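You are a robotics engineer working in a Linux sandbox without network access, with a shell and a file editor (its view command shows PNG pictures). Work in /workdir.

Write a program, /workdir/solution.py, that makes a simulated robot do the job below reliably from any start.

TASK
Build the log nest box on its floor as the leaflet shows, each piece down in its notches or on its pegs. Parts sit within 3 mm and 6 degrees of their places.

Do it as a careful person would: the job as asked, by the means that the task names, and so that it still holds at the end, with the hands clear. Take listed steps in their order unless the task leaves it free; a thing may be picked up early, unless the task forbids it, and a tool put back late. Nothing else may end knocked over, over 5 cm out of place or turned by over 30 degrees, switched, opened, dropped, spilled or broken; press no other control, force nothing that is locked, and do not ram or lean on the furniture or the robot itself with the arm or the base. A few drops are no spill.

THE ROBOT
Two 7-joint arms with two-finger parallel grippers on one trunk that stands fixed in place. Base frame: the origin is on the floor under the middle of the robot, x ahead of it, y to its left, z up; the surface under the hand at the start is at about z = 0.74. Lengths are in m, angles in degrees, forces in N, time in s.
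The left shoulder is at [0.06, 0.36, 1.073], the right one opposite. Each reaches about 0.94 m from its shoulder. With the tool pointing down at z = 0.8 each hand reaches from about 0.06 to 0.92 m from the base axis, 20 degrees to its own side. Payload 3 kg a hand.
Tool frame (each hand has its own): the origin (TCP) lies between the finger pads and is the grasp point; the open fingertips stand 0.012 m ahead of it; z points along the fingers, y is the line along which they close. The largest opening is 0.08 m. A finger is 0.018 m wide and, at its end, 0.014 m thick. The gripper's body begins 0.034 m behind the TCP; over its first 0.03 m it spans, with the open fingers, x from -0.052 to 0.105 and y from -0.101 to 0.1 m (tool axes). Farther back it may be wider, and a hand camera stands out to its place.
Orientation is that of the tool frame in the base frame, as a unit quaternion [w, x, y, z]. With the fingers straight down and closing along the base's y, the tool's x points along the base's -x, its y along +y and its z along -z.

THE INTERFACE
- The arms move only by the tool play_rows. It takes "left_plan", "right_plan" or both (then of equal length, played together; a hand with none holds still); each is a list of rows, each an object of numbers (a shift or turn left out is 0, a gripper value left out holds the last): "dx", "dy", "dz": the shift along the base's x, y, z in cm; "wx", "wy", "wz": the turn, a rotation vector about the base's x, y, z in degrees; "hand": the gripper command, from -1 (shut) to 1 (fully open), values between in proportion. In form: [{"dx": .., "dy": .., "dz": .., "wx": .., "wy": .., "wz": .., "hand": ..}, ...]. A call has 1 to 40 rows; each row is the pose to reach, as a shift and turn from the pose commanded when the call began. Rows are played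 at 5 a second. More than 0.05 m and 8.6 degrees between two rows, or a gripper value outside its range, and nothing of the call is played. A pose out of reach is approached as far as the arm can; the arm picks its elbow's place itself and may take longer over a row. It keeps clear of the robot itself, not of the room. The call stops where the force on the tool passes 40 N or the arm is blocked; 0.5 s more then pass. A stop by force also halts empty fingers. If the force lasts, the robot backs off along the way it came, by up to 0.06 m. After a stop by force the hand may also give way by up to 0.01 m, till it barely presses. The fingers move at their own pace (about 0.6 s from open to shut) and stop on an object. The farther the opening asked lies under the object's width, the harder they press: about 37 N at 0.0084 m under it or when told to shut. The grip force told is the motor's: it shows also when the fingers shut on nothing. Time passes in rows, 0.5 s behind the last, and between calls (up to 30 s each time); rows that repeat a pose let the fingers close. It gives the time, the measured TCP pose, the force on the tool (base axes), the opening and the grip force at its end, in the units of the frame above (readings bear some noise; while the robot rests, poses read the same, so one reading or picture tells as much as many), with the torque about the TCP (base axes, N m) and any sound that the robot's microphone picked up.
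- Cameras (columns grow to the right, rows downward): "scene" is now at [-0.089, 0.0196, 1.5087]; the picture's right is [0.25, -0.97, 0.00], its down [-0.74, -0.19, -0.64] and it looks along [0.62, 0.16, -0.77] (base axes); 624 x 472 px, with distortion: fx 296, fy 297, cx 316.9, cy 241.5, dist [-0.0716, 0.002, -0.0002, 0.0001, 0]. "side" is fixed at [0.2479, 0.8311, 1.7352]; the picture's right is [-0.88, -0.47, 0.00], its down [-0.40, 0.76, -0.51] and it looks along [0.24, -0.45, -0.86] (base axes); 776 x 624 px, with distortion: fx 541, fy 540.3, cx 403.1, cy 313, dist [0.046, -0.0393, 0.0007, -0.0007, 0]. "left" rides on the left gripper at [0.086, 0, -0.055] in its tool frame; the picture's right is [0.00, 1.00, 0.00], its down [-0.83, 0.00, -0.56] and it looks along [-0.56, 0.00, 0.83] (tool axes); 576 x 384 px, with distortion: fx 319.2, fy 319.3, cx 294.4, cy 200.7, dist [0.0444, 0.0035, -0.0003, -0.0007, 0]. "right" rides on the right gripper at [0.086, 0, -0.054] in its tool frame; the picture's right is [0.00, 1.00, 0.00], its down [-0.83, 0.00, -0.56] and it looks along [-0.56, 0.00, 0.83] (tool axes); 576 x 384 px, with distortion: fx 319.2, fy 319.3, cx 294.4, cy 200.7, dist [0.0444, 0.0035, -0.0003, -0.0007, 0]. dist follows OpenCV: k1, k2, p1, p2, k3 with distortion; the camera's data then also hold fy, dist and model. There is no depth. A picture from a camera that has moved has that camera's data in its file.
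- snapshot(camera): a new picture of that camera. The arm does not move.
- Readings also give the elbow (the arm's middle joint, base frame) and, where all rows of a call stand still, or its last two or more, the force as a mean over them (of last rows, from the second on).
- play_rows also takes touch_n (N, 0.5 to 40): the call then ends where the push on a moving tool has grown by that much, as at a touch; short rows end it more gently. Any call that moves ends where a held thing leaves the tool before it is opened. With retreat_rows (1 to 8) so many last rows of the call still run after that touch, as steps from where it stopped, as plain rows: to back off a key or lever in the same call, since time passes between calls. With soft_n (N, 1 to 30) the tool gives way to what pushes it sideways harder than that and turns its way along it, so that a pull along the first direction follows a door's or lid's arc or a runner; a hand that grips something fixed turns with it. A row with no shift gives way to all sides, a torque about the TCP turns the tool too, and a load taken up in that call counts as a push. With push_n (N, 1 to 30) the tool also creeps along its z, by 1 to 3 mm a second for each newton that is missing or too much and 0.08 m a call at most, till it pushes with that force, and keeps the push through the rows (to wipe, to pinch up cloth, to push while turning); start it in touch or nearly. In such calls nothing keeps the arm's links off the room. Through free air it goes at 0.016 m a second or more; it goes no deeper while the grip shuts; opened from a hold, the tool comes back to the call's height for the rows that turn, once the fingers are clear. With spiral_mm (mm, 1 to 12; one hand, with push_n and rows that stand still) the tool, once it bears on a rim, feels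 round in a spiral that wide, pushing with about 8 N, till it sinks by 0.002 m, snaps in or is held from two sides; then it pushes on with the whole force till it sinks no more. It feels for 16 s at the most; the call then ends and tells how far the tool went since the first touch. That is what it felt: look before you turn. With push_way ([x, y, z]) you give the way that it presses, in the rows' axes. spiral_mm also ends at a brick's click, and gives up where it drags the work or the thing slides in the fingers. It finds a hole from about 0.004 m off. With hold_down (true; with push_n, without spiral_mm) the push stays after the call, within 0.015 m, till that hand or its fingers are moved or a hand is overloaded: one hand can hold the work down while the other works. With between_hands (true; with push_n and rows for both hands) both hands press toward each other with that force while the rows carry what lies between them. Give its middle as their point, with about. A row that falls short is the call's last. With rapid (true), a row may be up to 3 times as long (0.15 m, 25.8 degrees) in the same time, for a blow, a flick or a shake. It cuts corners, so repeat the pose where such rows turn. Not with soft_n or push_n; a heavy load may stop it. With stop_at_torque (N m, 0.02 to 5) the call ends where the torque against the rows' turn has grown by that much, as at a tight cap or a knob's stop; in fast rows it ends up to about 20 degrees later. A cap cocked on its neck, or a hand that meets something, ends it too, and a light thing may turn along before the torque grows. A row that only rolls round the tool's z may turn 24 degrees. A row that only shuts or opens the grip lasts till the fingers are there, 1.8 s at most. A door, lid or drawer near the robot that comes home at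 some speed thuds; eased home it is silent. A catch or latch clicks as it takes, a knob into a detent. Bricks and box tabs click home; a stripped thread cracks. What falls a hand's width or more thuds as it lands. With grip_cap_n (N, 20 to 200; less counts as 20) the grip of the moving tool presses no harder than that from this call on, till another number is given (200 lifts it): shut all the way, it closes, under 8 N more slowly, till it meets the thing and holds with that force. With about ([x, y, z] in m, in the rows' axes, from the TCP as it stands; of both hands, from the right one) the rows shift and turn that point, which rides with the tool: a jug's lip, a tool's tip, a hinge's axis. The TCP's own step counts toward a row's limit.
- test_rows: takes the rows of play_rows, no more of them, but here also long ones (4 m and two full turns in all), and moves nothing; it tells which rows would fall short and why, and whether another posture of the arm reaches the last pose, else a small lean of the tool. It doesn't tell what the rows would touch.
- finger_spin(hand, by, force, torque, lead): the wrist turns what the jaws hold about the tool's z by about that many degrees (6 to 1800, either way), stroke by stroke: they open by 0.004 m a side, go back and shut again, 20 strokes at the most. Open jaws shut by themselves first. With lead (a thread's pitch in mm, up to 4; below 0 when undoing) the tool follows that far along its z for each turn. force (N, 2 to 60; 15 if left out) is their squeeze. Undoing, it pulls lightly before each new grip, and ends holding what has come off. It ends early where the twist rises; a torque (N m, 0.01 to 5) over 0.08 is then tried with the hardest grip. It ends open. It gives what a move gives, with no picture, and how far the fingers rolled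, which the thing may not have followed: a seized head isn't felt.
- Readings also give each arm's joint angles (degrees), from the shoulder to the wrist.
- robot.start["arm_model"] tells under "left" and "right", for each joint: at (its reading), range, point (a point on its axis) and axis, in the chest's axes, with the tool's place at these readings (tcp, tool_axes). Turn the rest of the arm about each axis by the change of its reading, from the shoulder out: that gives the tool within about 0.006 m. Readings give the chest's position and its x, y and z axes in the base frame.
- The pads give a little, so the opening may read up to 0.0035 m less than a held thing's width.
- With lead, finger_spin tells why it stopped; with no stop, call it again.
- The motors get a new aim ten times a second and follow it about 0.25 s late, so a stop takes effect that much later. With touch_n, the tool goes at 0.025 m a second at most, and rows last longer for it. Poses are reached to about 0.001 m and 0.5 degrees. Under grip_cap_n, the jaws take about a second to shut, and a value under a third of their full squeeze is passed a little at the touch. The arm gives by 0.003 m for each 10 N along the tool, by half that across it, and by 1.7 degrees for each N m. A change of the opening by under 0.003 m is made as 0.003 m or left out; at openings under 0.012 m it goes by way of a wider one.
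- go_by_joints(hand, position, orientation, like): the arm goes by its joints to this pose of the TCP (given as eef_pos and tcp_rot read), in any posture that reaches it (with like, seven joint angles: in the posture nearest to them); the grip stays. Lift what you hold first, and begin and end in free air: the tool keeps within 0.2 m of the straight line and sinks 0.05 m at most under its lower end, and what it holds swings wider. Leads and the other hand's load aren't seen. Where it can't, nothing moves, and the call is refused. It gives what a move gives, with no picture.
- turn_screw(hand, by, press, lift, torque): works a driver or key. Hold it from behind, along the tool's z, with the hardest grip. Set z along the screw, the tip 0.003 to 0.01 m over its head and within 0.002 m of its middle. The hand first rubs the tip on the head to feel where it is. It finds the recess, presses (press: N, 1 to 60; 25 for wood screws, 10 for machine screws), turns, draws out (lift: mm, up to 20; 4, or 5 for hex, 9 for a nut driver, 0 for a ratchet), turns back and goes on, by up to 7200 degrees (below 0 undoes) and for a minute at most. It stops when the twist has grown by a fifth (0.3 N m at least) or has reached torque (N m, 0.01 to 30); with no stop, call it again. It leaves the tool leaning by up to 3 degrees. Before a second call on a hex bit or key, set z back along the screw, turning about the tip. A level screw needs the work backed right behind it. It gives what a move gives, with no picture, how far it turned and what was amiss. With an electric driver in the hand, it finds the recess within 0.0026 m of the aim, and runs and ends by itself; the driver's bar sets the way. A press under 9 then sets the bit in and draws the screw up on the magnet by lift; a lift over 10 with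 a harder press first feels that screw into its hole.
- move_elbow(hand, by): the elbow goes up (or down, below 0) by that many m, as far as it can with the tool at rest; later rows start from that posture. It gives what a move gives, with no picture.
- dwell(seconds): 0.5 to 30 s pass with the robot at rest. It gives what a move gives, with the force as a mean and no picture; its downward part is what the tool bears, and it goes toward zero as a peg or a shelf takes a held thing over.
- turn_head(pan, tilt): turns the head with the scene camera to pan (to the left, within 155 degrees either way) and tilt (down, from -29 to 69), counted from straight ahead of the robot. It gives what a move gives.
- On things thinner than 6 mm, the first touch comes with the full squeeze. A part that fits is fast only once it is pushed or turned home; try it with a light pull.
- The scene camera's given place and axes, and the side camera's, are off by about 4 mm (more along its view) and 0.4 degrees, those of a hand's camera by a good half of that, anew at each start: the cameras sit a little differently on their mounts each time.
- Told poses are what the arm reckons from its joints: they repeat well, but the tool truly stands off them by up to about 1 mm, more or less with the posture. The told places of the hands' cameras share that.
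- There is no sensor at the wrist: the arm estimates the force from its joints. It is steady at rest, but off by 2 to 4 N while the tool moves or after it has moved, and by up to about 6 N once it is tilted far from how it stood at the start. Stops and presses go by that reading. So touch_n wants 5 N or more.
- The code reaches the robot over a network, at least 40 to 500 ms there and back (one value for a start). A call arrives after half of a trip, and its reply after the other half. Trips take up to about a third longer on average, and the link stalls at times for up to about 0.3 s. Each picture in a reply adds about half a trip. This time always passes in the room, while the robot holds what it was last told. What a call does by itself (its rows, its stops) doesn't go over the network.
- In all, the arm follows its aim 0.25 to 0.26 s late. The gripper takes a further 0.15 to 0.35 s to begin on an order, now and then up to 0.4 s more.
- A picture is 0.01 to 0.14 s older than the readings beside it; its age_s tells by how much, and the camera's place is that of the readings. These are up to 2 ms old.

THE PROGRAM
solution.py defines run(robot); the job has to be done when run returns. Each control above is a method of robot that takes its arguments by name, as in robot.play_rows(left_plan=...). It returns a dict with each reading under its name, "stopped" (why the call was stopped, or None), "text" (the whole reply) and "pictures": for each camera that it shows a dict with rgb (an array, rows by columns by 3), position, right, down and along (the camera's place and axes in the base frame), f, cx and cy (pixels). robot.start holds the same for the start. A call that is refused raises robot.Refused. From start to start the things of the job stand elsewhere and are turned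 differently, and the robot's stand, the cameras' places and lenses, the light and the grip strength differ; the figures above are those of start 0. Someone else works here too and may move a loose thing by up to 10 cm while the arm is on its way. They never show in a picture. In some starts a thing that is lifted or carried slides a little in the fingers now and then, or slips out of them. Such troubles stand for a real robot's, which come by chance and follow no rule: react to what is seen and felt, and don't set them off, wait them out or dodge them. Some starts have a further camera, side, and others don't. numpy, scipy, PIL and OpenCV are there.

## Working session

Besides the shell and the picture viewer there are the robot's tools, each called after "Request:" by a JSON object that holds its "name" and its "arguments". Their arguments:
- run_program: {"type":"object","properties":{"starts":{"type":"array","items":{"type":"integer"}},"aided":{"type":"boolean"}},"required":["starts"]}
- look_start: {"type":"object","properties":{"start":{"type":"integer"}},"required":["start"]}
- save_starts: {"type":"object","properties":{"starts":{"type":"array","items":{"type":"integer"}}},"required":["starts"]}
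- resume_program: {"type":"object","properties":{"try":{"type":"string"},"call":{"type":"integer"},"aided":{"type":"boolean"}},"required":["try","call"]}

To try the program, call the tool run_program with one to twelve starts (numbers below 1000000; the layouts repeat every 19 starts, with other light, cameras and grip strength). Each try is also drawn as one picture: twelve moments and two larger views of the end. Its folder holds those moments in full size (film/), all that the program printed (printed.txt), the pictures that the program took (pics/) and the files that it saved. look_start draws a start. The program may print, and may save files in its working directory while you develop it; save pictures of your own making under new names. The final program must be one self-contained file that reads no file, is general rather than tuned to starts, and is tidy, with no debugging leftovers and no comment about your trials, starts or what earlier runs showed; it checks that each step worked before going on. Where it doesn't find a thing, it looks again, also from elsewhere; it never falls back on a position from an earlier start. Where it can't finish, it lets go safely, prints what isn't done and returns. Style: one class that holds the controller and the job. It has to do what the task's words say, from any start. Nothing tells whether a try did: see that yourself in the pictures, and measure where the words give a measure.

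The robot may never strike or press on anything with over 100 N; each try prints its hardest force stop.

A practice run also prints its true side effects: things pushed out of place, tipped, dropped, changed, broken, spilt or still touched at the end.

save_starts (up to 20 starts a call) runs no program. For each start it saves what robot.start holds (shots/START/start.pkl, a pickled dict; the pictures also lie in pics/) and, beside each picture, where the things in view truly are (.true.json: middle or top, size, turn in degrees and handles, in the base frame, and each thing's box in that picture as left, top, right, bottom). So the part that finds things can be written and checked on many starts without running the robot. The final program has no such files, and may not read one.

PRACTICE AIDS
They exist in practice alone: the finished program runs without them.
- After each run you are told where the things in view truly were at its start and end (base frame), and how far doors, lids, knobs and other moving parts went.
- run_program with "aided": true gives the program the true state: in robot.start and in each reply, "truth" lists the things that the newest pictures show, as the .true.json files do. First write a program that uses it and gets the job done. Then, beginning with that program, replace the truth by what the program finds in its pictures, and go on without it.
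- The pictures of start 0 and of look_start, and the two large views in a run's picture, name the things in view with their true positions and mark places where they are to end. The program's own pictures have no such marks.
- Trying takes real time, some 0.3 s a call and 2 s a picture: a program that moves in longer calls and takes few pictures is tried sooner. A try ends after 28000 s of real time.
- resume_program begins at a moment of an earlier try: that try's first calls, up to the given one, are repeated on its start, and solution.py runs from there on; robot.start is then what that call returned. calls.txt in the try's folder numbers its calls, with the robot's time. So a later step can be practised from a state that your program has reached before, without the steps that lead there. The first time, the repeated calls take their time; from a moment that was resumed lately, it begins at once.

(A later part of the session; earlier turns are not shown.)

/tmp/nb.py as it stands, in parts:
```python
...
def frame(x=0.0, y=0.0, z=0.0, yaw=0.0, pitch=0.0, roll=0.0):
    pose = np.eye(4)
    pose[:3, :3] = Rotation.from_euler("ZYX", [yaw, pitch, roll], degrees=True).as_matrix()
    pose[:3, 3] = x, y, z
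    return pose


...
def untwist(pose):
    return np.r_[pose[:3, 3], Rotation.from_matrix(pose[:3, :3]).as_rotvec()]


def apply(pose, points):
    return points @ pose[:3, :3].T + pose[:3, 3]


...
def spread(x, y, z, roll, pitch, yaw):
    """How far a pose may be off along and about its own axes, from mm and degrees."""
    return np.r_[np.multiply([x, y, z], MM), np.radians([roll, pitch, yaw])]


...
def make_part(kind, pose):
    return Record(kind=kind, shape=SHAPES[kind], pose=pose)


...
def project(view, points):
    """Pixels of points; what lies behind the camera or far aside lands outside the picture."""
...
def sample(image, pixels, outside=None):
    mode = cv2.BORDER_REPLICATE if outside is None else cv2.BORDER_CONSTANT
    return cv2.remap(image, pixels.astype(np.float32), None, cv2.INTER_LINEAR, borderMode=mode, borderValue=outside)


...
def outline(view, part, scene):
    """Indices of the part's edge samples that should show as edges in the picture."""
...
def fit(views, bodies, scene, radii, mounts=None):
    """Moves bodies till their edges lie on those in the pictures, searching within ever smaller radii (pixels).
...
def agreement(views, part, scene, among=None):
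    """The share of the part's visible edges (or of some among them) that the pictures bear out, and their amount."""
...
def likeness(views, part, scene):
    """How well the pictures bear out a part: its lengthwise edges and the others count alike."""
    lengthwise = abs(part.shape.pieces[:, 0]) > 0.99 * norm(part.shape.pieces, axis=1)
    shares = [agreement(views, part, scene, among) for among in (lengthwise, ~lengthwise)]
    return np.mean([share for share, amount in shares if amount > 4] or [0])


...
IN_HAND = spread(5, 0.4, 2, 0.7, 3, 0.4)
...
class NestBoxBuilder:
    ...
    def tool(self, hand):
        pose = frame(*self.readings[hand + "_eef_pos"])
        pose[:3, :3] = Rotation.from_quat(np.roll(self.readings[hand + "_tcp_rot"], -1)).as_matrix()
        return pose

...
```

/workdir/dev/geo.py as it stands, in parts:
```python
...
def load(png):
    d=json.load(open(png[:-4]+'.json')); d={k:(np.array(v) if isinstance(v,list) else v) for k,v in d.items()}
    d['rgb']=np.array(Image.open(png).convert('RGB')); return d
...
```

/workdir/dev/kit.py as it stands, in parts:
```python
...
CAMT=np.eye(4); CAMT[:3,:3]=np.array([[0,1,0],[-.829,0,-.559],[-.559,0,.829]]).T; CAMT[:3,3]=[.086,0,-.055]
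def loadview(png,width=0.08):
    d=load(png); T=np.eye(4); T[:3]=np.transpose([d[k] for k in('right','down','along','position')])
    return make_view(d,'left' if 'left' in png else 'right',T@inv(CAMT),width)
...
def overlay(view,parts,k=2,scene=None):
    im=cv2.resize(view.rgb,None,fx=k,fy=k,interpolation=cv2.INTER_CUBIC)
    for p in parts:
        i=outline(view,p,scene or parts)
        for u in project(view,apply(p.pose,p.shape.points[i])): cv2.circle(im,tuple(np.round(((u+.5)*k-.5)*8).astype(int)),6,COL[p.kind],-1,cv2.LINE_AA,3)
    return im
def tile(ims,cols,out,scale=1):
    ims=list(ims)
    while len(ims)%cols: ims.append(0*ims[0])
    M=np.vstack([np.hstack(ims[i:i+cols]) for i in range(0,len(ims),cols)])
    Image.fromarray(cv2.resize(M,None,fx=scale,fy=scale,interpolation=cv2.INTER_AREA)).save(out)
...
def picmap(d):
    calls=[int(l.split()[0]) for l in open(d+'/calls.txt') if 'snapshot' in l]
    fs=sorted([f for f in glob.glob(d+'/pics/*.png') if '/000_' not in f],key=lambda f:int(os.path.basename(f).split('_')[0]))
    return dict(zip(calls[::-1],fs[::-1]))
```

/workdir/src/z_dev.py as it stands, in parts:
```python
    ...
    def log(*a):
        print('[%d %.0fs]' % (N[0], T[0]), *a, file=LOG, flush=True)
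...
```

View /workdir/v/a.png

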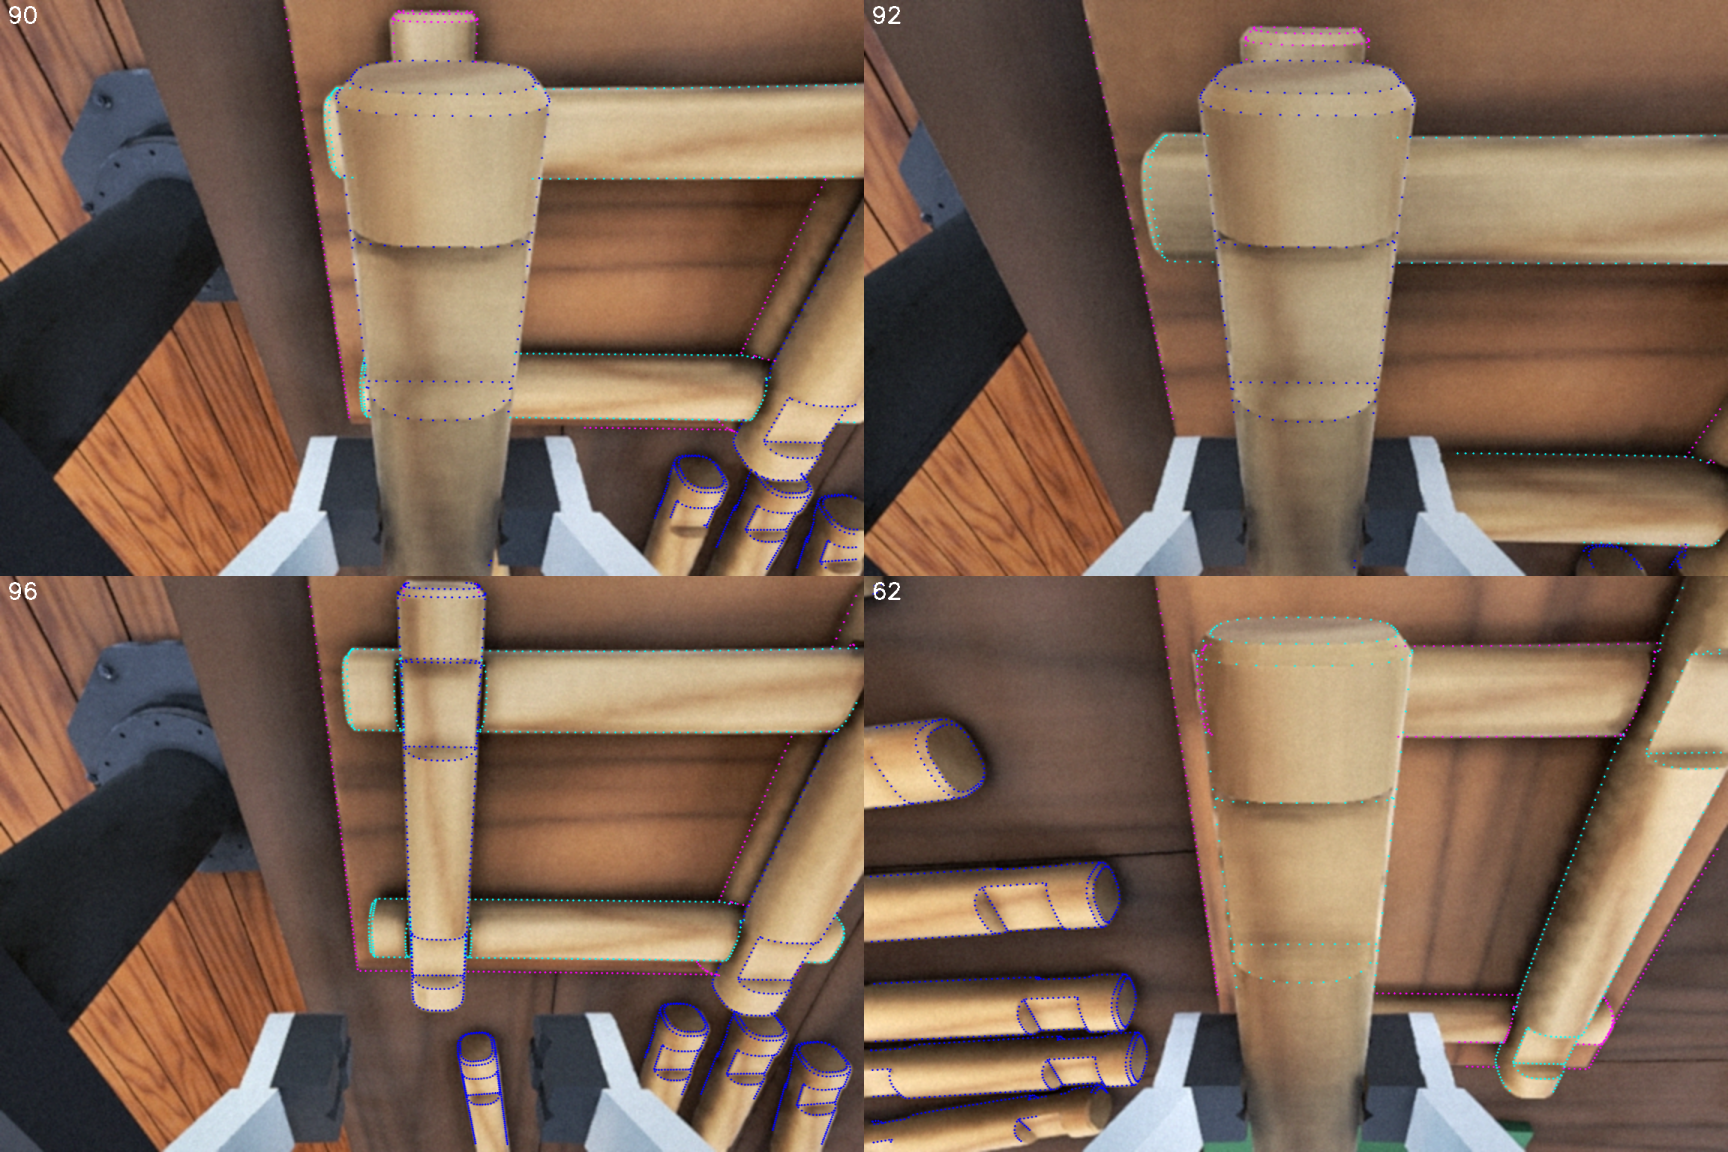

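```bash
cd /workdir && cat > dev/t5.py <<'E'
# in-hand fit from perturbed starts
from kit import *
rng=np.random.default_rng(0)
for d in sys.argv[1:]:
    F,S=pickle.load(open(d+'/fits.pkl','rb')); PM=picmap(d); last=None
    for n,h,pose,w,scene,before in F:
        if len(before)!=2 or w>23 or (w>15.5 and scene[-1][0]=='roof'): continue
        if last and n-last<4: continue
        last=n
        v=loadview(PM[n],w*1e-3); v.pose=pose; P=[make_part(*p) for p in scene]; part=P[-1]; true=part.pose.copy(); tool=v.told@inv(CAMT)
        out=[]; l0=likeness([v],part,P)
        for k in range(14):
            off=frame(rng.normal()*8e-3,0,rng.normal()*3e-3,pitch=rng.normal()*5)
            part.pose=tool@off@inv(tool)@true
            fit([v],[([part],IN_HAND)],P,(16,10,6,4,3,2))
            e=untwist(inv(true)@part.pose)
            out.append((likeness([v],part,P),abs(e[0])*1e3,abs(e[2])*1e3,abs(e[4])*57.3))
        out=np.array(out); ok=(out[:,1]<1.2)&(out[:,2]<2)&(out[:,3]<1.5)
        print(n,h,part.kind,'%.2f'%l0,'ok',ok.sum(),'min ok %.2f'%out[ok,0].min(initial=1),'bad:',[tuple(np.round(o,2 if i==0 else 1).tolist()) for i,o in enumerate(out[~ok][np.argsort(-out[~ok,0])][:3])])
E
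time python dev/t5.py runs/009_start0 runs/009_start1
```

```text
48 left long log 0.67 ok 2 min ok 0.64 bad: [(0.56, 15.46, 2.43, 1.54), (0.6, 12.9, 0.8, 0.4), (0.5, 1.8, 0.1, 0.1)]
62 left long log 0.70 ok 1 min ok 0.70 bad: [(0.6, 12.53, 1.36, 1.07), (0.6, 1.8, 0.4, 0.4), (0.6, 10.6, 0.3, 2.0)]
77 right short log 0.70 ok 2 min ok 0.70 bad: [(0.67, 0.18, 1.98, 2.39), (0.6, 8.2, 0.8, 1.4), (0.6, 14.7, 0.4, 0.8)]
92 left short log 0.65 ok 3 min ok 0.65 bad: [(0.58, 0.05, 1.04, 2.43), (0.6, 15.3, 0.3, 0.3), (0.6, 1.5, 1.7, 1.6)]
106 left roof 0.87 ok 6 min ok 0.84 bad: [(0.63, 9.01, 0.04, 0.03), (0.6, 12.1, 0.0, 0.0), (0.5, 7.2, 0.0, 0.0)]
119 left long log 0.63 ok 4 min ok 0.61 bad: [(0.47, 2.84, 3.5, 3.41), (0.4, 8.3, 0.5, 0.1), (0.4, 25.6, 4.1, 4.9)]
133 left long log 0.64 ok 6 min ok 0.50 bad: [(0.55, 22.45, 1.28, 0.04), (0.5, 12.8, 2.5, 0.8), (0.5, 3.2, 2.1, 0.6)]
148 right short log 0.77 ok 6 min ok 0.74 bad: [(0.71, 1.84, 3.18, 2.15), (0.6, 6.3, 0.7, 0.6), (0.6, 6.3, 1.0, 0.2)]
163 left short log 0.62 ok 4 min ok 0.53 bad: [(0.58, 12.44, 0.5, 0.45), (0.6, 15.1, 1.4, 0.4), (0.5, 4.6, 0.6, 1.5)]
177 left long log 0.57 ok 3 min ok 0.57 bad: [(0.52, 7.3, 1.57, 0.38), (0.5, 5.4, 1.5, 0.5), (0.5, 11.6, 1.8, 0.1)]
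191 left long log 0.61 ok 6 min ok 0.58 bad: [(0.61, 12.35, 0.46, 1.04), (0.6, 5.4, 0.6, 1.2), (0.5, 2.2, 0.4, 0.4)]
206 right short log 0.82 ok 6 min ok 0.78 bad: [(0.65, 0.84, 8.1, 7.26), (0.6, 11.2, 2.5, 2.8), (0.5, 8.5, 0.4, 1.1)]
220 right short log 0.87 ok 5 min ok 0.86 bad: [(0.61, 1.9, 1.25, 5.07), (0.5, 2.6, 1.9, 4.1), (0.4, 6.0, 1.3, 3.3)]
235 left long log 0.67 ok 3 min ok 0.67 bad: [(0.64, 1.3, 2.23, 1.86), (0.6, 6.2, 0.3, 0.2), (0.5, 3.9, 1.2, 1.1)]
249 left long log 0.60 ok 5 min ok 0.56 bad: [(0.59, 13.08, 3.07, 1.7), (0.6, 15.4, 3.0, 1.6), (0.6, 14.8, 0.4, 0.7)]
264 right gable 0.79 ok 6 min ok 0.48 bad: [(0.62, 2.23, 1.96, 2.74), (0.5, 3.8, 2.6, 0.0), (0.5, 4.0, 0.7, 5.7)]
279 left gable 0.67 ok 8 min ok 0.60 bad: [(0.55, 0.22, 1.93, 2.59), (0.4, 6.3, 3.5, 2.5), (0.4, 6.9, 5.8, 0.7)]
293 left ridge 0.63 ok 2 min ok 0.63 bad: [(0.52, 2.08, 3.05, 1.81), (0.5, 2.0, 2.3, 1.3), (0.5, 5.5, 1.6, 0.6)]
307 left roof 0.75 ok 4 min ok 0.75 bad: [(0.63, 9.47, 0.02, 0.02), (0.6, 9.4, 0.0, 0.0), (0.6, 9.5, 0.0, 0.0)]
312 left roof 0.79 ok 11 min ok 0.71 bad: [(0.64, 9.15, 0.1, 0.11), (0.6, 6.7, 0.1, 0.1), (0.5, 7.8, 0.1, 0.1)]
324 left roof 0.80 ok 7 min ok 0.76 bad: [(0.62, 8.79, 0.0, 0.02), (0.6, 8.8, 0.0, 0.0), (0.6, 8.8, 0.0, 0.0)]
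339 right chimney 0.67 ok 7 min ok 0.66 bad: [(0.69, 2.58, 2.99, 2.69), (0.6, 2.7, 3.3, 3.3), (0.6, 0.3, 0.2, 3.9)]
48 left long log 0.58 ok 5 min ok 0.58 bad: [(0.57, 22.43, 1.39, 0.6), (0.5, 0.5, 4.5, 1.6), (0.5, 23.8, 2.0, 0.6)]
62 left long log 0.59 ok 3 min ok 0.61 bad: [(0.6, 12.8, 8.65, 1.71), (0.5, 2.3, 8.3, 2.0), (0.5, 1.3, 3.5, 2.3)]
76 left short log 0.65 ok 2 min ok 0.63 bad: [(0.58, 12.32, 0.24, 1.05), (0.5, 6.9, 0.5, 0.3), (0.5, 3.9, 0.4, 0.4)]
90 left short log 0.55 ok 3 min ok 0.57 bad: [(0.58, 12.53, 1.07, 0.04), (0.6, 12.6, 1.3, 0.2), (0.6, 12.5, 0.5, 0.4)]
real	0m7.472s
user	0m7.623s
sys	0m0.107s
```

```bash
cd /workdir && cat > /tmp/q.py <<'E'
import sys; sys.path.insert(0,'dev')
from kit import *
ims=[]
for d,ns in (('runs/009_start0',(48,77,163,177,249,264,293,307,339)),('runs/009_start1',(48,76,92))):
    PM=picmap(d)
    for n in ns: ims.append(load(PM[n])['rgb'])
tile(ims,3,'v/a.png',1)
E
python /tmp/q.py
```

```text
(no output)
```

View /workdir/v/a.png

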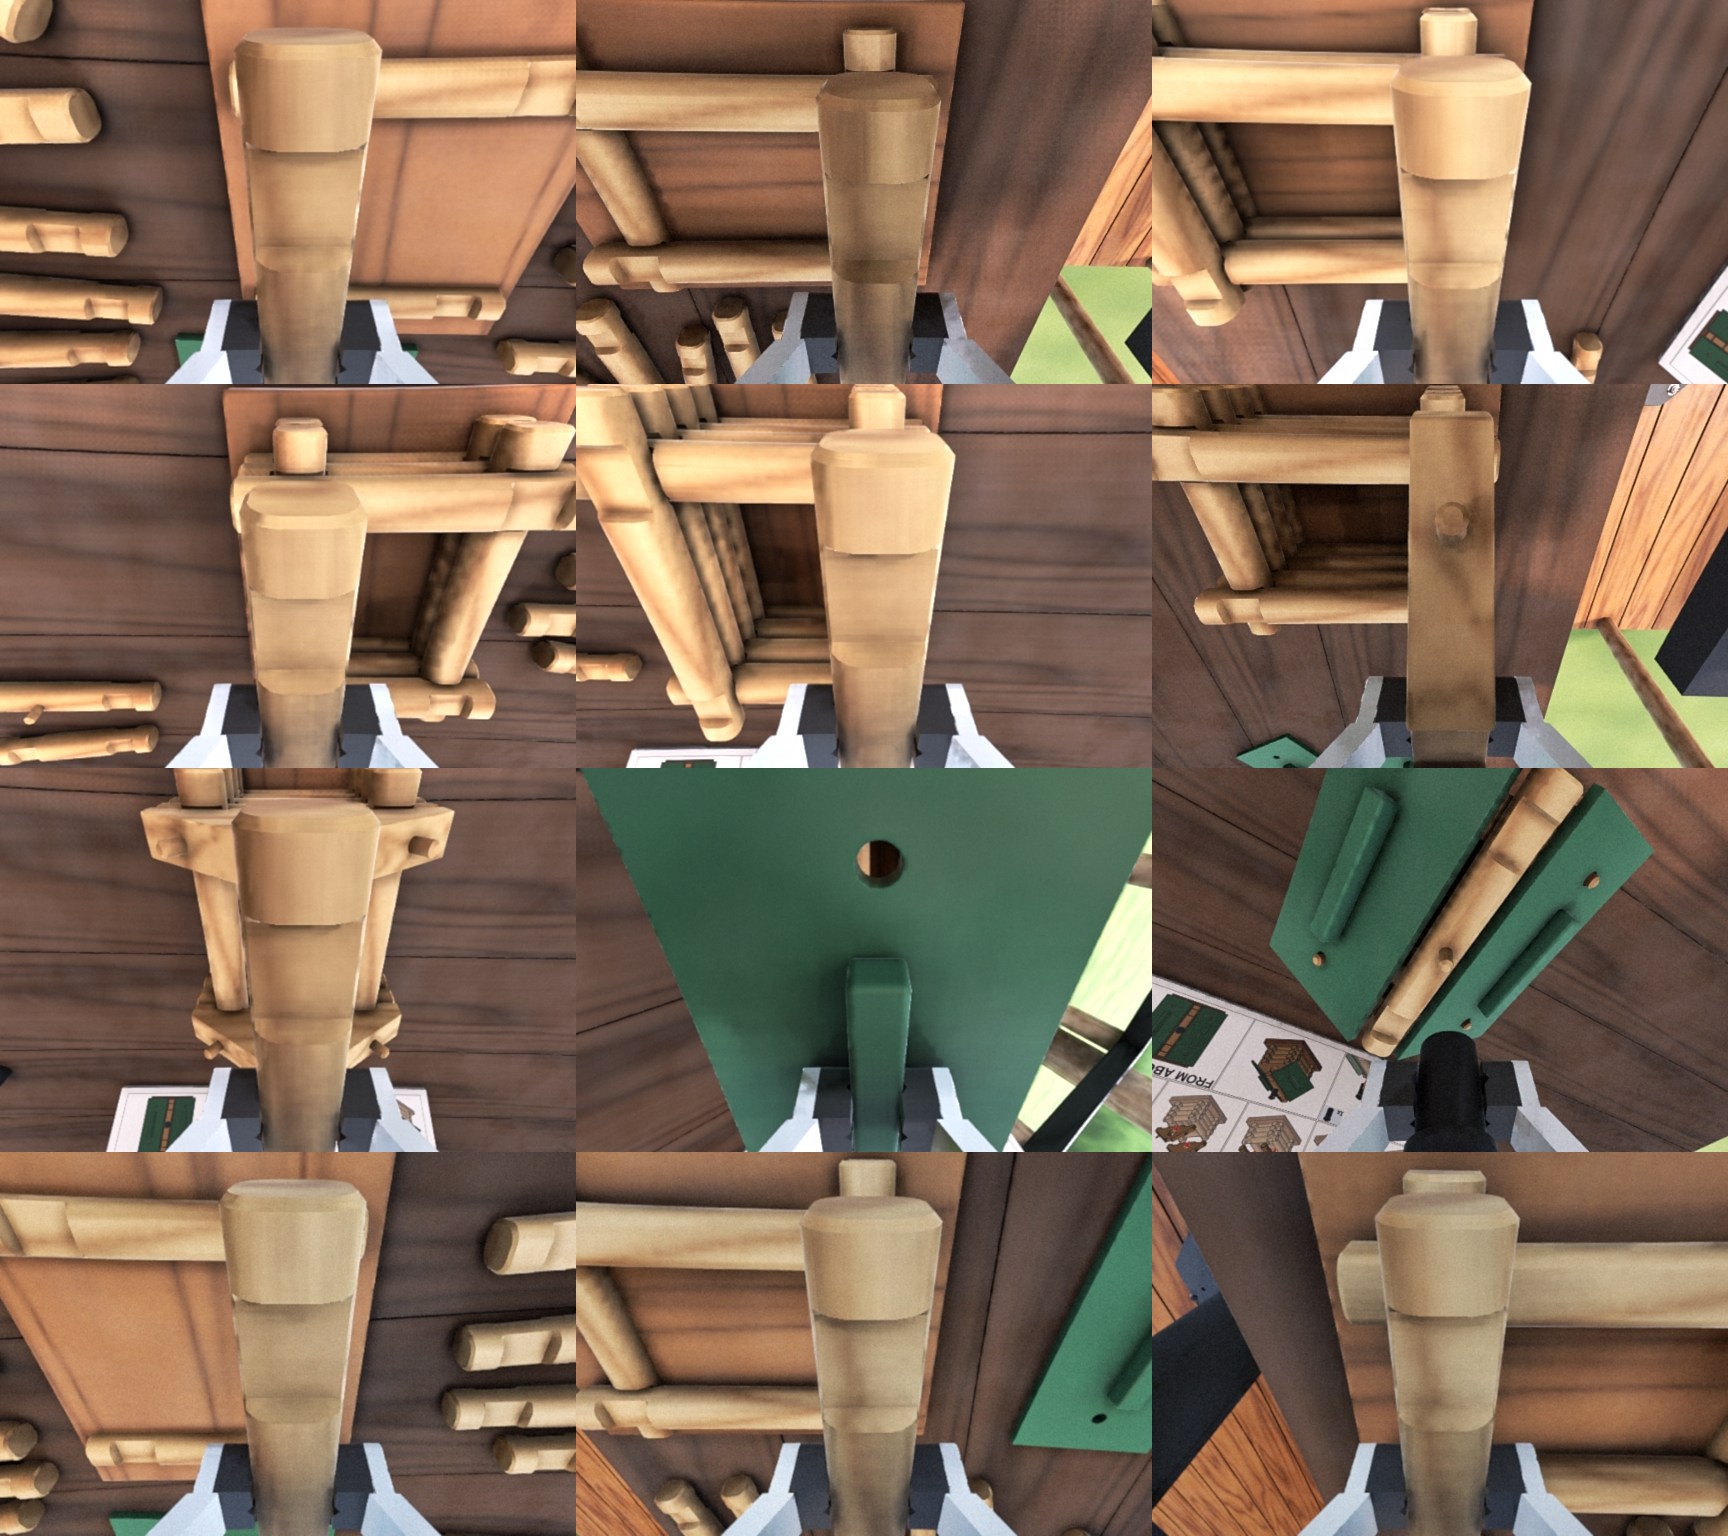

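```bash
cd /workdir && cat > dev/t6.py <<'E'
# in-hand: collect local minima, compare scores
from kit import *
import copy
def shrunk(v,k):
    w=copy.copy(v); w.light=cv2.resize(cv2.GaussianBlur(v.light,(0,0),0.25*k),None,fx=1/k,fy=1/k,interpolation=cv2.INTER_AREA); w.free=cv2.resize(v.free,None,fx=1/k,fy=1/k,interpolation=cv2.INTER_NEAREST)
    w.focal=v.focal/k; w.centre=(v.centre+.5)/k-.5; return w
def cases(dirs):
  for d in dirs:
    F,S=pickle.load(open(d+'/fits.pkl','rb')); PM=picmap(d)
    for n,h,pose,w,scene,before in F:
        if len(before)!=2 or w>23 or (w>15.5 and scene[-1][0]=='roof'): continue
        v=loadview(PM[n],w*1e-3); v.pose=pose; P=[make_part(*p) for p in scene]
        yield d[-1]+':%d'%n,v,P,v.told@inv(CAMT)
if __name__=='__main__':
  rng=np.random.default_rng(0); OUT=[]
  for name,v,P,tool in cases(['runs/009_start0','runs/009_start1']):
    part=P[-1]; true=part.pose.copy(); v2=shrunk(v,2); v4=shrunk(v,4); poses=[true]
    for k in range(60):
        off=frame(rng.normal()*8e-3,0,rng.normal()*3e-3,pitch=rng.normal()*5)
        part.pose=tool@off@inv(tool)@true
        fit([v4],[([part],spread(10,.4,5,.5,8,.4))],[],(8,6,4,3)); fit([v2],[([part],IN_HAND)],[],(4,3,2,2))
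        poses.append(part.pose)
    OUT.append(poses)
    e=np.array([abs(untwist(inv(true)@p))[[0,2,4]]*[1e3,1e3,57.3] for p in poses[1:]]); ok=(e<[1.5,2.5,2]).all(1)
    print(name,part.kind,ok.sum(),end='; ')
  pickle.dump(OUT,open('/tmp/minima.pkl','wb'))
E
time python dev/t6.py
cat > dev/t7.py <<'E'
from t6 import *
OUT=pickle.load(open('/tmp/minima.pkl','rb')); C=list(cases(['runs/009_start0','runs/009_start1']))
def grads(v,sig):
    L=np.log(v.light+0.05)
    from scipy.ndimage import gaussian_filter
    return [gaussian_filter(L,(sig,sig,0),order=o)*sig*2.5 for o in ((0,1,0),(1,0,0))]
def resp(v,part,g):
    i=outline(v,part,[]); pts=apply(part.pose,part.shape.points[i]); pc=part.shape.pieces[i]@part.pose[:3,:3].T
    if len(i)<3: return np.zeros(1),np.ones(1),np.ones(1,bool)
    a,b=project(v,pts-pc/2),project(v,pts+pc/2); L=norm(b-a,axis=1)+1e-9; n=(b-a)[:,::-1]*[1,-1]/L[:,None]
    px=a[:,None]+(b-a)[:,None]*np.linspace(.1,.9,5)[:,None]
    r=norm((sample(g[0],px).mean(1)*n[:,:1]+sample(g[1],px).mean(1)*n[:,1:]),axis=1)/1.73
    lw=abs(part.shape.pieces[i,0])>0.99*norm(part.shape.pieces[i],axis=1)
    return r,L,lw
def mk(sig,sat,mode):
    def f(v,part,cache):
        if sig not in cache: cache[sig]=grads(v,sig)
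        r,L,lw=resp(v,part,cache[sig]); s=np.tanh(r/sat)
        if mode==0: return (s*L).sum()/L.sum()
        return np.mean([(s*L)[m].sum()/(L[m].sum()+10) for m in (lw,~lw)])
    return f
def lk(k):
    def f(v,part,cache):
        if ('v',k) not in cache: cache['v',k]=shrunk(v,k) if k>1 else v
        return likeness([cache['v',k]],part,[])
    return f
SC={'lk1':lk(1),'lk2':lk(2),'lk3':lk(3)}
for sig in (1,1.5,2.2):
    for sat in (.08,.15,.3):
        for mode in (0,1): SC['s%g,%g,%d'%(sig,sat,mode)]=mk(sig,sat,mode)
R={k:[] for k in SC}
for (name,v,P,tool),poses in zip(C,OUT):
    part=P[-1]; true=poses[0]; e=np.array([abs(untwist(inv(true)@p))[[0,2,4]]*[1e3,1e3,57.3] for p in poses]); ok=(e<[1.5,2.5,2]).all(1); bad=(e>[2.5,4,4]).any(1); cache={}
    for k,f in SC.items():
        s=[]
        for p in poses: part.pose=p; s.append(f(v,part,cache))
        s=np.array(s); R[k].append((s[ok].max()-s[bad].max(initial=0),s[ok].max(),s[bad].max(initial=0),name,part.kind))
for k,r in R.items():
    m=np.array([x[0] for x in r]); print(k,'wrong',(m<0).sum(),'p10 %.3f med %.3f'%(np.percentile(m,10),np.median(m)),[(x[3],x[4][:5],round(x[0],2)) for x in sorted(r)[:3]])
E
time python dev/t7.py
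```

```text
0:48 long log 19; 0:50 long log 36; 0:62 long log 22; 0:64 long log 21; 0:77 short log 11; 0:79 short log 31; 0:92 short log 19; 0:94 short log 22; 0:106 roof 38; 0:119 long log 16; 0:121 long log 28; 0:133 long log 27; 0:135 long log 27; 0:148 short log 26; 0:150 short log 33; 0:163 short log 31; 0:165 short log 20; 0:177 long log 20; 0:179 long log 29; 0:191 long log 37; 0:193 long log 29; 0:206 short log 26; 0:208 short log 27; 0:220 short log 19; 0:222 short log 35; 0:235 long log 20; 0:237 long log 15; 0:249 long log 19; 0:251 long log 20; 0:264 gable 33; 0:266 gable 37; 0:279 gable 46; 0:281 gable 45; 0:293 ridge 25; 0:295 ridge 23; 0:307 roof 33; 0:309 roof 30; 0:312 roof 33; 0:324 roof 41; 0:326 roof 35; 0:339 chimney 22; 0:341 chimney 23; 1:48 long log 15; 1:50 long log 24; 1:62 long log 1; 1:64 long log 34; 1:76 short log 27; 1:78 short log 18; 1:90 short log 17; 1:92 short log 36; lk1 wrong 3 p10 0.046 med 0.129 [('0:339', 'chimn', np.float64(-0.14)), ('1:62', 'long ', np.float64(-0.02)), ('0:341', 'chimn', np.float64(-0.01))]
lk2 wrong 2 p10 0.079 med 0.155 [('0:341', 'chimn', np.float64(-0.4)), ('0:339', 'chimn', np.float64(-0.29)), ('1:62', 'long ', np.float64(0.0))]
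lk3 wrong 3 p10 0.028 med 0.099 [('0:341', 'chimn', np.float64(-0.41)), ('0:339', 'chimn', np.float64(-0.34)), ('1:62', 'long ', np.float64(-0.07))]
s1,0.08,0 wrong 1 p10 0.075 med 0.128 [('0:339', 'chimn', np.float64(-0.08)), ('0:341', 'chimn', np.float64(0.03)), ('1:62', 'long ', np.float64(0.04))]
s1,0.08,1 wrong 4 p10 0.013 med 0.121 [('0:279', 'gable', np.float64(-0.07)), ('0:339', 'chimn', np.float64(-0.01)), ('0:281', 'gable', np.float64(-0.01))]
s1,0.15,0 wrong 2 p10 0.039 med 0.120 [('0:339', 'chimn', np.float64(-0.18)), ('0:119', 'long ', np.float64(-0.03)), ('1:50', 'long ', np.float64(0.01))]
s1,0.15,1 wrong 3 p10 0.045 med 0.107 [('0:339', 'chimn', np.float64(-0.06)), ('0:279', 'gable', np.float64(-0.03)), ('1:62', 'long ', np.float64(-0.01))]
s1,0.3,0 wrong 6 p10 -0.014 med 0.078 [('0:339', 'chimn', np.float64(-0.27)), ('0:119', 'long ', np.float64(-0.12)), ('1:50', 'long ', np.float64(-0.05))]
s1,0.3,1 wrong 7 p10 -0.008 med 0.070 [('0:339', 'chimn', np.float64(-0.1)), ('1:62', 'long ', np.float64(-0.08)), ('1:90', 'short', np.float64(-0.02))]
s1.5,0.08,0 wrong 2 p10 0.061 med 0.112 [('0:339', 'chimn', np.float64(-0.11)), ('0:341', 'chimn', np.float64(-0.0)), ('1:62', 'long ', np.float64(0.0))]
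s1.5,0.08,1 wrong 6 p10 -0.004 med 0.099 [('0:279', 'gable', np.float64(-0.11)), ('0:266', 'gable', np.float64(-0.03)), ('0:281', 'gable', np.float64(-0.03))]
s1.5,0.15,0 wrong 4 p10 0.016 med 0.107 [('0:339', 'chimn', np.float64(-0.21)), ('1:62', 'long ', np.float64(-0.02)), ('0:119', 'long ', np.float64(-0.01))]
s1.5,0.15,1 wrong 4 p10 0.012 med 0.099 [('0:339', 'chimn', np.float64(-0.07)), ('0:279', 'gable', np.float64(-0.06)), ('1:62', 'long ', np.float64(-0.04))]
s1.5,0.3,0 wrong 6 p10 -0.033 med 0.081 [('0:339', 'chimn', np.float64(-0.3)), ('0:119', 'long ', np.float64(-0.1)), ('0:341', 'chimn', np.float64(-0.05))]
s1.5,0.3,1 wrong 4 p10 0.008 med 0.067 [('0:339', 'chimn', np.float64(-0.12)), ('1:62', 'long ', np.float64(-0.09)), ('0:279', 'gable', np.float64(-0.03))]
s2.2,0.08,0 wrong 3 p10 0.039 med 0.082 [('0:339', 'chimn', np.float64(-0.14)), ('1:62', 'long ', np.float64(-0.04)), ('0:341', 'chimn', np.float64(-0.02))]
s2.2,0.08,1 wrong 6 p10 -0.011 med 0.068 [('0:279', 'gable', np.float64(-0.14)), ('0:281', 'gable', np.float64(-0.06)), ('0:266', 'gable', np.float64(-0.06))]
s2.2,0.15,0 wrong 3 p10 0.019 med 0.083 [('0:339', 'chimn', np.float64(-0.24)), ('1:62', 'long ', np.float64(-0.06)), ('0:341', 'chimn', np.float64(-0.01))]
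s2.2,0.15,1 wrong 6 p10 -0.007 med 0.073 [('0:279', 'gable', np.float64(-0.1)), ('0:339', 'chimn', np.float64(-0.09)), ('1:62', 'long ', np.float64(-0.07))]
s2.2,0.3,0 wrong 8 p10 -0.033 med 0.072 [('0:339', 'chimn', np.float64(-0.34)), ('1:62', 'long ', np.float64(-0.08)), ('0:119', 'long ', np.float64(-0.07))]
s2.2,0.3,1 wrong 7 p10 -0.012 med 0.052 [('0:339', 'chimn', np.float64(-0.13)), ('1:62', 'long ', np.float64(-0.12)), ('0:279', 'gable', np.float64(-0.05))]
real	0m37.738s
user	0m37.880s
sys	0m0.076s

real	1m7.121s
user	1m6.798s
sys	0m0.477s
```

```bash
cd /workdir && cat > /tmp/q.py <<'E'
import sys; sys.path.insert(0,'dev')
from t6 import *
OUT=pickle.load(open('/tmp/minima.pkl','rb')); C=list(cases(['runs/009_start0','runs/009_start1'])); ims=[]
for (name,v,P,tool),poses in zip(C,OUT):
    if name not in ('0:339','0:341','1:62'): continue
    part=P[-1]; true=poses[0]; v2=shrunk(v,2); r=[]
    for p in poses:
        part.pose=p; r.append((likeness([v2],part,[]),*agreement([v2],part,[]),*(untwist(inv(tool)@p@inv(true)@tool)[[0,2,4]]*[1e3,1e3,57.3])))
    r=np.array(r); o=np.argsort(-r[:,0]); print(name); print(r[np.r_[0,o[:8]]].round(2))
    for j in (0,o[0]):
        part.pose=poses[j]; ims.append(overlay(v,[part],2))
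tile(ims,2,'v/a.png',.6)
E
python /tmp/q.py
```

```text
0:339
[[ 0.58  0.58 25.3   0.    0.   -0.  ]
 [ 0.89  0.89 10.62  3.27 -5.08  8.82]
 [ 0.63  0.63 27.47 -6.53  5.48  5.53]
 [ 0.62  0.62 27.24 -4.65  3.89  3.71]
 [ 0.61  0.61 26.94 -4.26  3.57  3.31]
 [ 0.6   0.6  26.99 -5.32  4.43  4.84]
 [ 0.6   0.6  25.79 -2.36  1.93  2.18]
 [ 0.6   0.6  25.27  0.18 -0.17 -0.27]
 [ 0.6   0.6  25.87 -2.17  1.81  1.64]]
0:341
[[ 0.58  0.58 25.21  0.   -0.   -0.  ]
 [ 1.    1.   10.7  -2.8   0.46 12.95]
 [ 0.64  0.64 16.85 -2.77  0.73 10.28]
 [ 0.62  0.62 16.24 -1.48 -0.33  8.47]
 [ 0.6   0.6  26.68 -6.25  5.21  5.35]
 [ 0.59  0.59 24.83  0.28 -0.3  -0.53]
 [ 0.59  0.59 26.46 -4.41  3.63  4.03]
 [ 0.59  0.59 25.09  0.97 -0.87 -1.1 ]
 [ 0.59  0.59 25.03  0.83 -0.77 -0.77]]
1:62
[[  0.7    0.63 126.11  -0.    -0.    -0.  ]
 [  0.7    0.63 126.11  -0.    -0.    -0.  ]
 [  0.7    0.59 121.06   0.96  -7.78  -1.49]
 [  0.69   0.58 121.08   0.95  -7.69  -1.42]
 [  0.69   0.58 121.03   0.97  -7.87  -1.56]
 [  0.69   0.58 121.02   0.97  -7.92  -1.59]
 [  0.69   0.58 121.02   0.97  -7.92  -1.59]
 [  0.68   0.57 121.01   0.97  -7.95  -1.62]
 [  0.67   0.61 126.07   0.15  -1.1   -0.62]]
```

View /workdir/v/a.png

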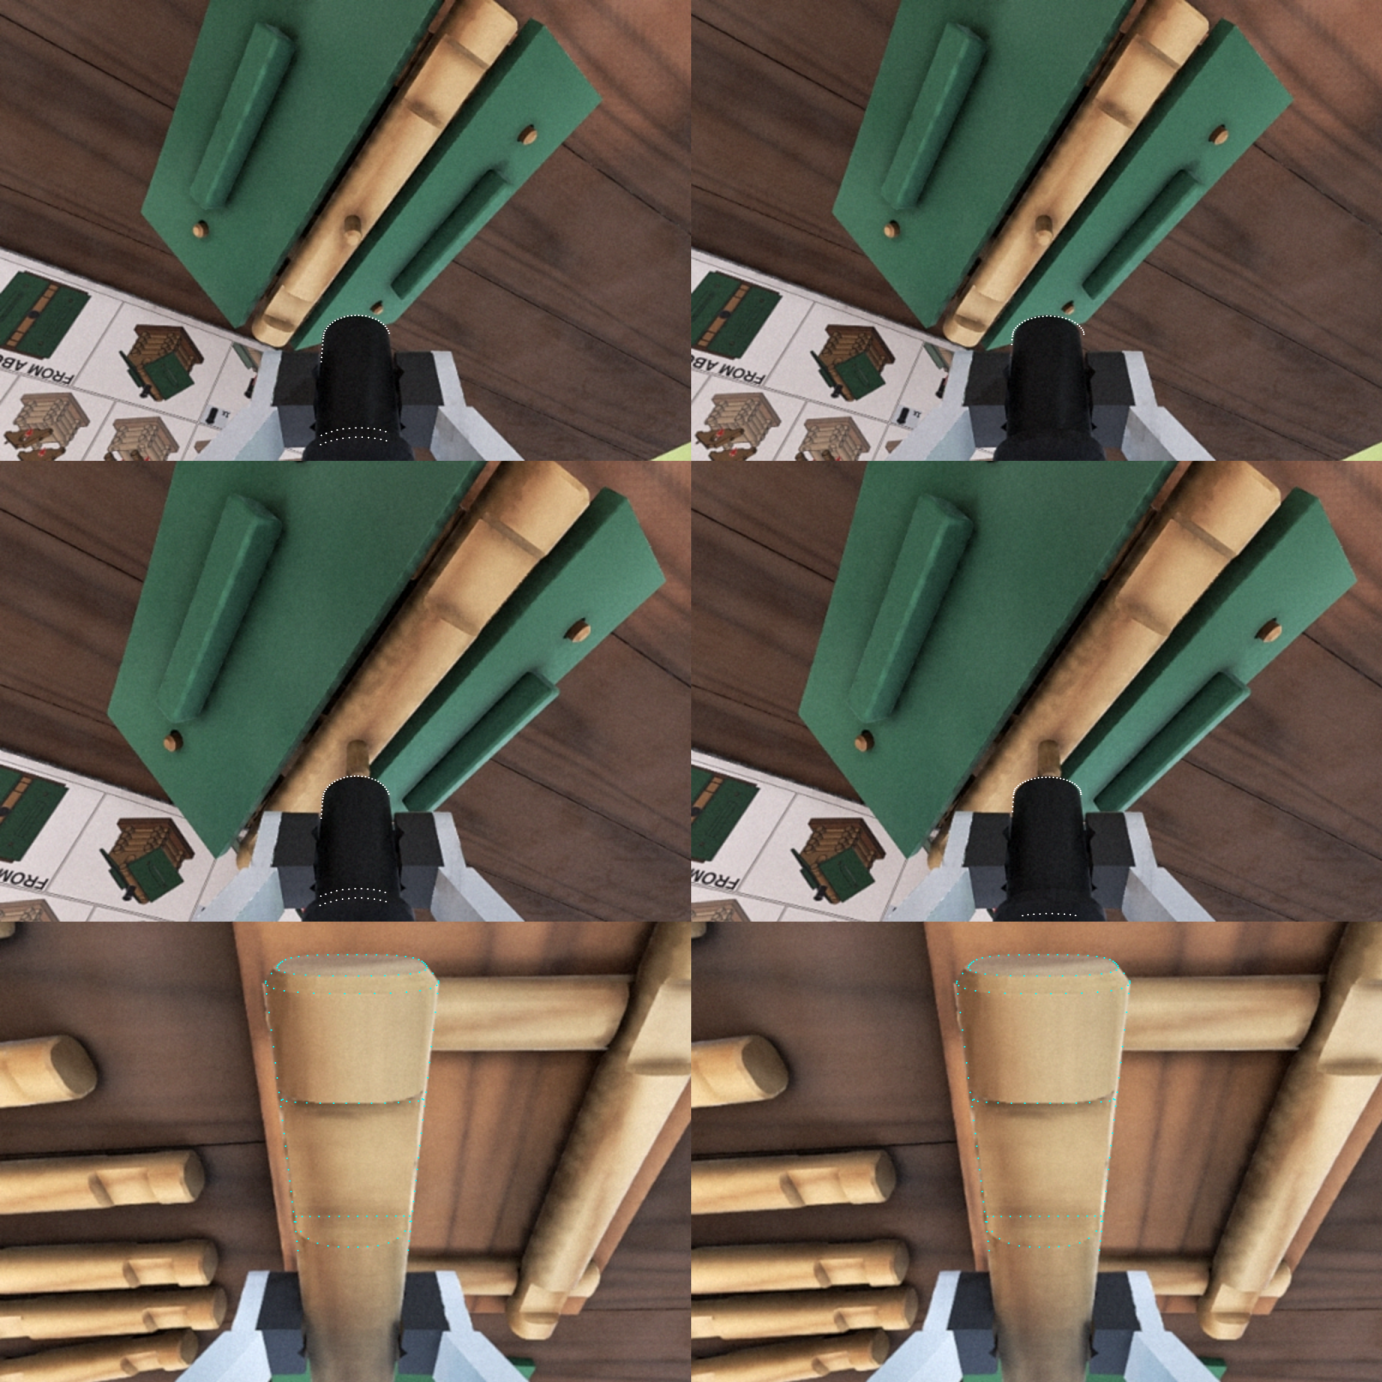

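```bash
cd /workdir && for d in runs/00[5-9]*; do echo $d $(stat -c '%y' $d/solution.py $d/printed.txt $d/film.png 2>/dev/null | cut -c12-19) $(ls -t $d/pics | head -1) $(tail -1 $d/calls.txt) $(tail -1 $d/printed.txt | cut -c1-60); done; nproc; cat shots/1/pics/000_left.true.json | head -c 900
```

```text
runs/005_start0 09:57:10 09:57:41 00:00:00 000_left.json 11 12.9 s test_rows {'stopped': None, 'left hand would fall short': 'row 2, 3 (r
runs/005_start1 09:56:40 09:57:10 00:00:00 000_left.json 11 12.5 s test_rows {'stopped': None, 'left hand would fall short': 'row 2, 3 (r
runs/005_start2 09:56:36 09:57:13 00:00:00 000_left.json 11 13.6 s test_rows {'stopped': None, 'left hand would fall short': 'row 2, 3 (r
runs/005_start3 09:55:57 09:56:35 00:00:00 000_left.json 11 15.0 s test_rows {'stopped': None, 'left hand would fall short': 'row 2, 3 (r
runs/005_start4 09:56:34 09:57:05 00:00:00 000_left.json 11 12.9 s test_rows {'stopped': None, 'left hand would fall short': 'row 2, 3 (r
runs/005_start5 09:55:58 09:56:29 00:00:00 000_left.json 11 11.6 s test_rows {'stopped': None, 'left hand would fall short': 'row 2, 3 (r
runs/005_start6 09:57:07 09:57:33 00:00:00 000_left.json 11 11.9 s test_rows {'stopped': None, 'left hand would fall short': 'row 2, 3 (r
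runs/005_start7 09:55:57 09:56:25 00:00:00 000_left.json 11 10.2 s test_rows {'stopped': None, 'left hand would fall short': 'row 2, 3 (r
runs/005_start8 09:56:33 09:57:03 00:00:00 000_left.json 11 11.5 s test_rows {'stopped': None, 'left hand would fall short': 'row 2, 3 (r
runs/005_start9 09:56:02 09:56:39 00:00:00 000_left.json 11 13.8 s test_rows {'stopped': None, 'left hand would fall short': 'row 2, 3 (r
runs/006_start0 09:59:27 10:03:59 00:00:00 000_left.json 58 79.9 s play_rows left t=79.9 [0.5087 0.69 0.88 ] err mm [ 0.2 -0.1 -0.2] r
runs/007_start0 10:24:28 10:26:06 00:00:00 000_left.json 31 44.5 s play_rows t 44.5 [0.0168, 0.3658, 1.397]
runs/007_start18 10:23:45 10:25:30 00:00:00 000_left.json 31 41.7 s play_rows t 41.7 [0.012, 0.3699, 1.396]
runs/007_start2 10:23:50 10:25:46 00:00:00 000_left.json 31 49.3 s play_rows t 49.3 [0.0109, 0.3738, 1.3959]
runs/007_start3 10:23:50 10:25:56 00:00:00 000_left.json 31 54.7 s play_rows t 54.7 [0.019, 0.3639, 1.397]
runs/007_start5 10:23:46 10:25:28 00:00:00 000_left.json 31 41.8 s play_rows t 41.8 [0.014, 0.3709, 1.3959]
runs/007_start8 10:24:21 10:26:04 00:00:00 000_left.json 31 44.5 s play_rows t 44.5 [0.0191, 0.3641, 1.3968]
runs/008_start0 10:36:53 10:41:31 00:00:00 000_left.json 58 117.6 s snapshot built 0 real 277
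runs/009_start0 10:45:37 11:32:12 00:00:00 000_left.json 346 711.8 s play_rows built 20 real 2793
runs/009_start1 10:45:38 11:03:14 00:00:00 000_left.json 99 208.8 s snapshot built 4 real 1055
2
{"time_s": 0.0, "things": [{"name": "nest box floor", "centre": [0.532, 0.249, 0.755], "size": [0.21, 0.17, 0.031], "yaw": -4.0, "tilt": 0, "foot_top_z": [0.74, 0.771], "box": [167, 15, 357, 218]}, {"name": "long notched log", "centre": [0.432, 0.498, 0.751], "size": [0.188, 0.022, 0.022], "yaw": -94.0, "tilt": 0, "foot_top_z": [0.74, 0.762], "box": [422, 2, 609, 51]}, {"name": "long notched log", "centre": [0.485, 0.485, 0.751], "size": [0.188, 0.022, 0.022], "yaw": -90.0, "tilt": 0, "foot_top_z": [0.74, 0.762], "box": [396, 74, 604, 103]}, {"name": "short notched log", "centre": [0.432, 0.02, 0.751], "size": [0.152, 0.022, 0.022], "yaw": -85.0, "tilt": 0, "foot_top_z": [0.74, 0.762], "box": [-21, -1, 92, 43]}, {"name": "short notched log", "centre": [0.485, 0.021, 0.751], "size": [0.152, 0.022, 0.022], "yaw": -85.0, "tilt": 0, "foot_top_z": [0.74, 0.762], "box": [-18, 66, 113, 104]}, {
```

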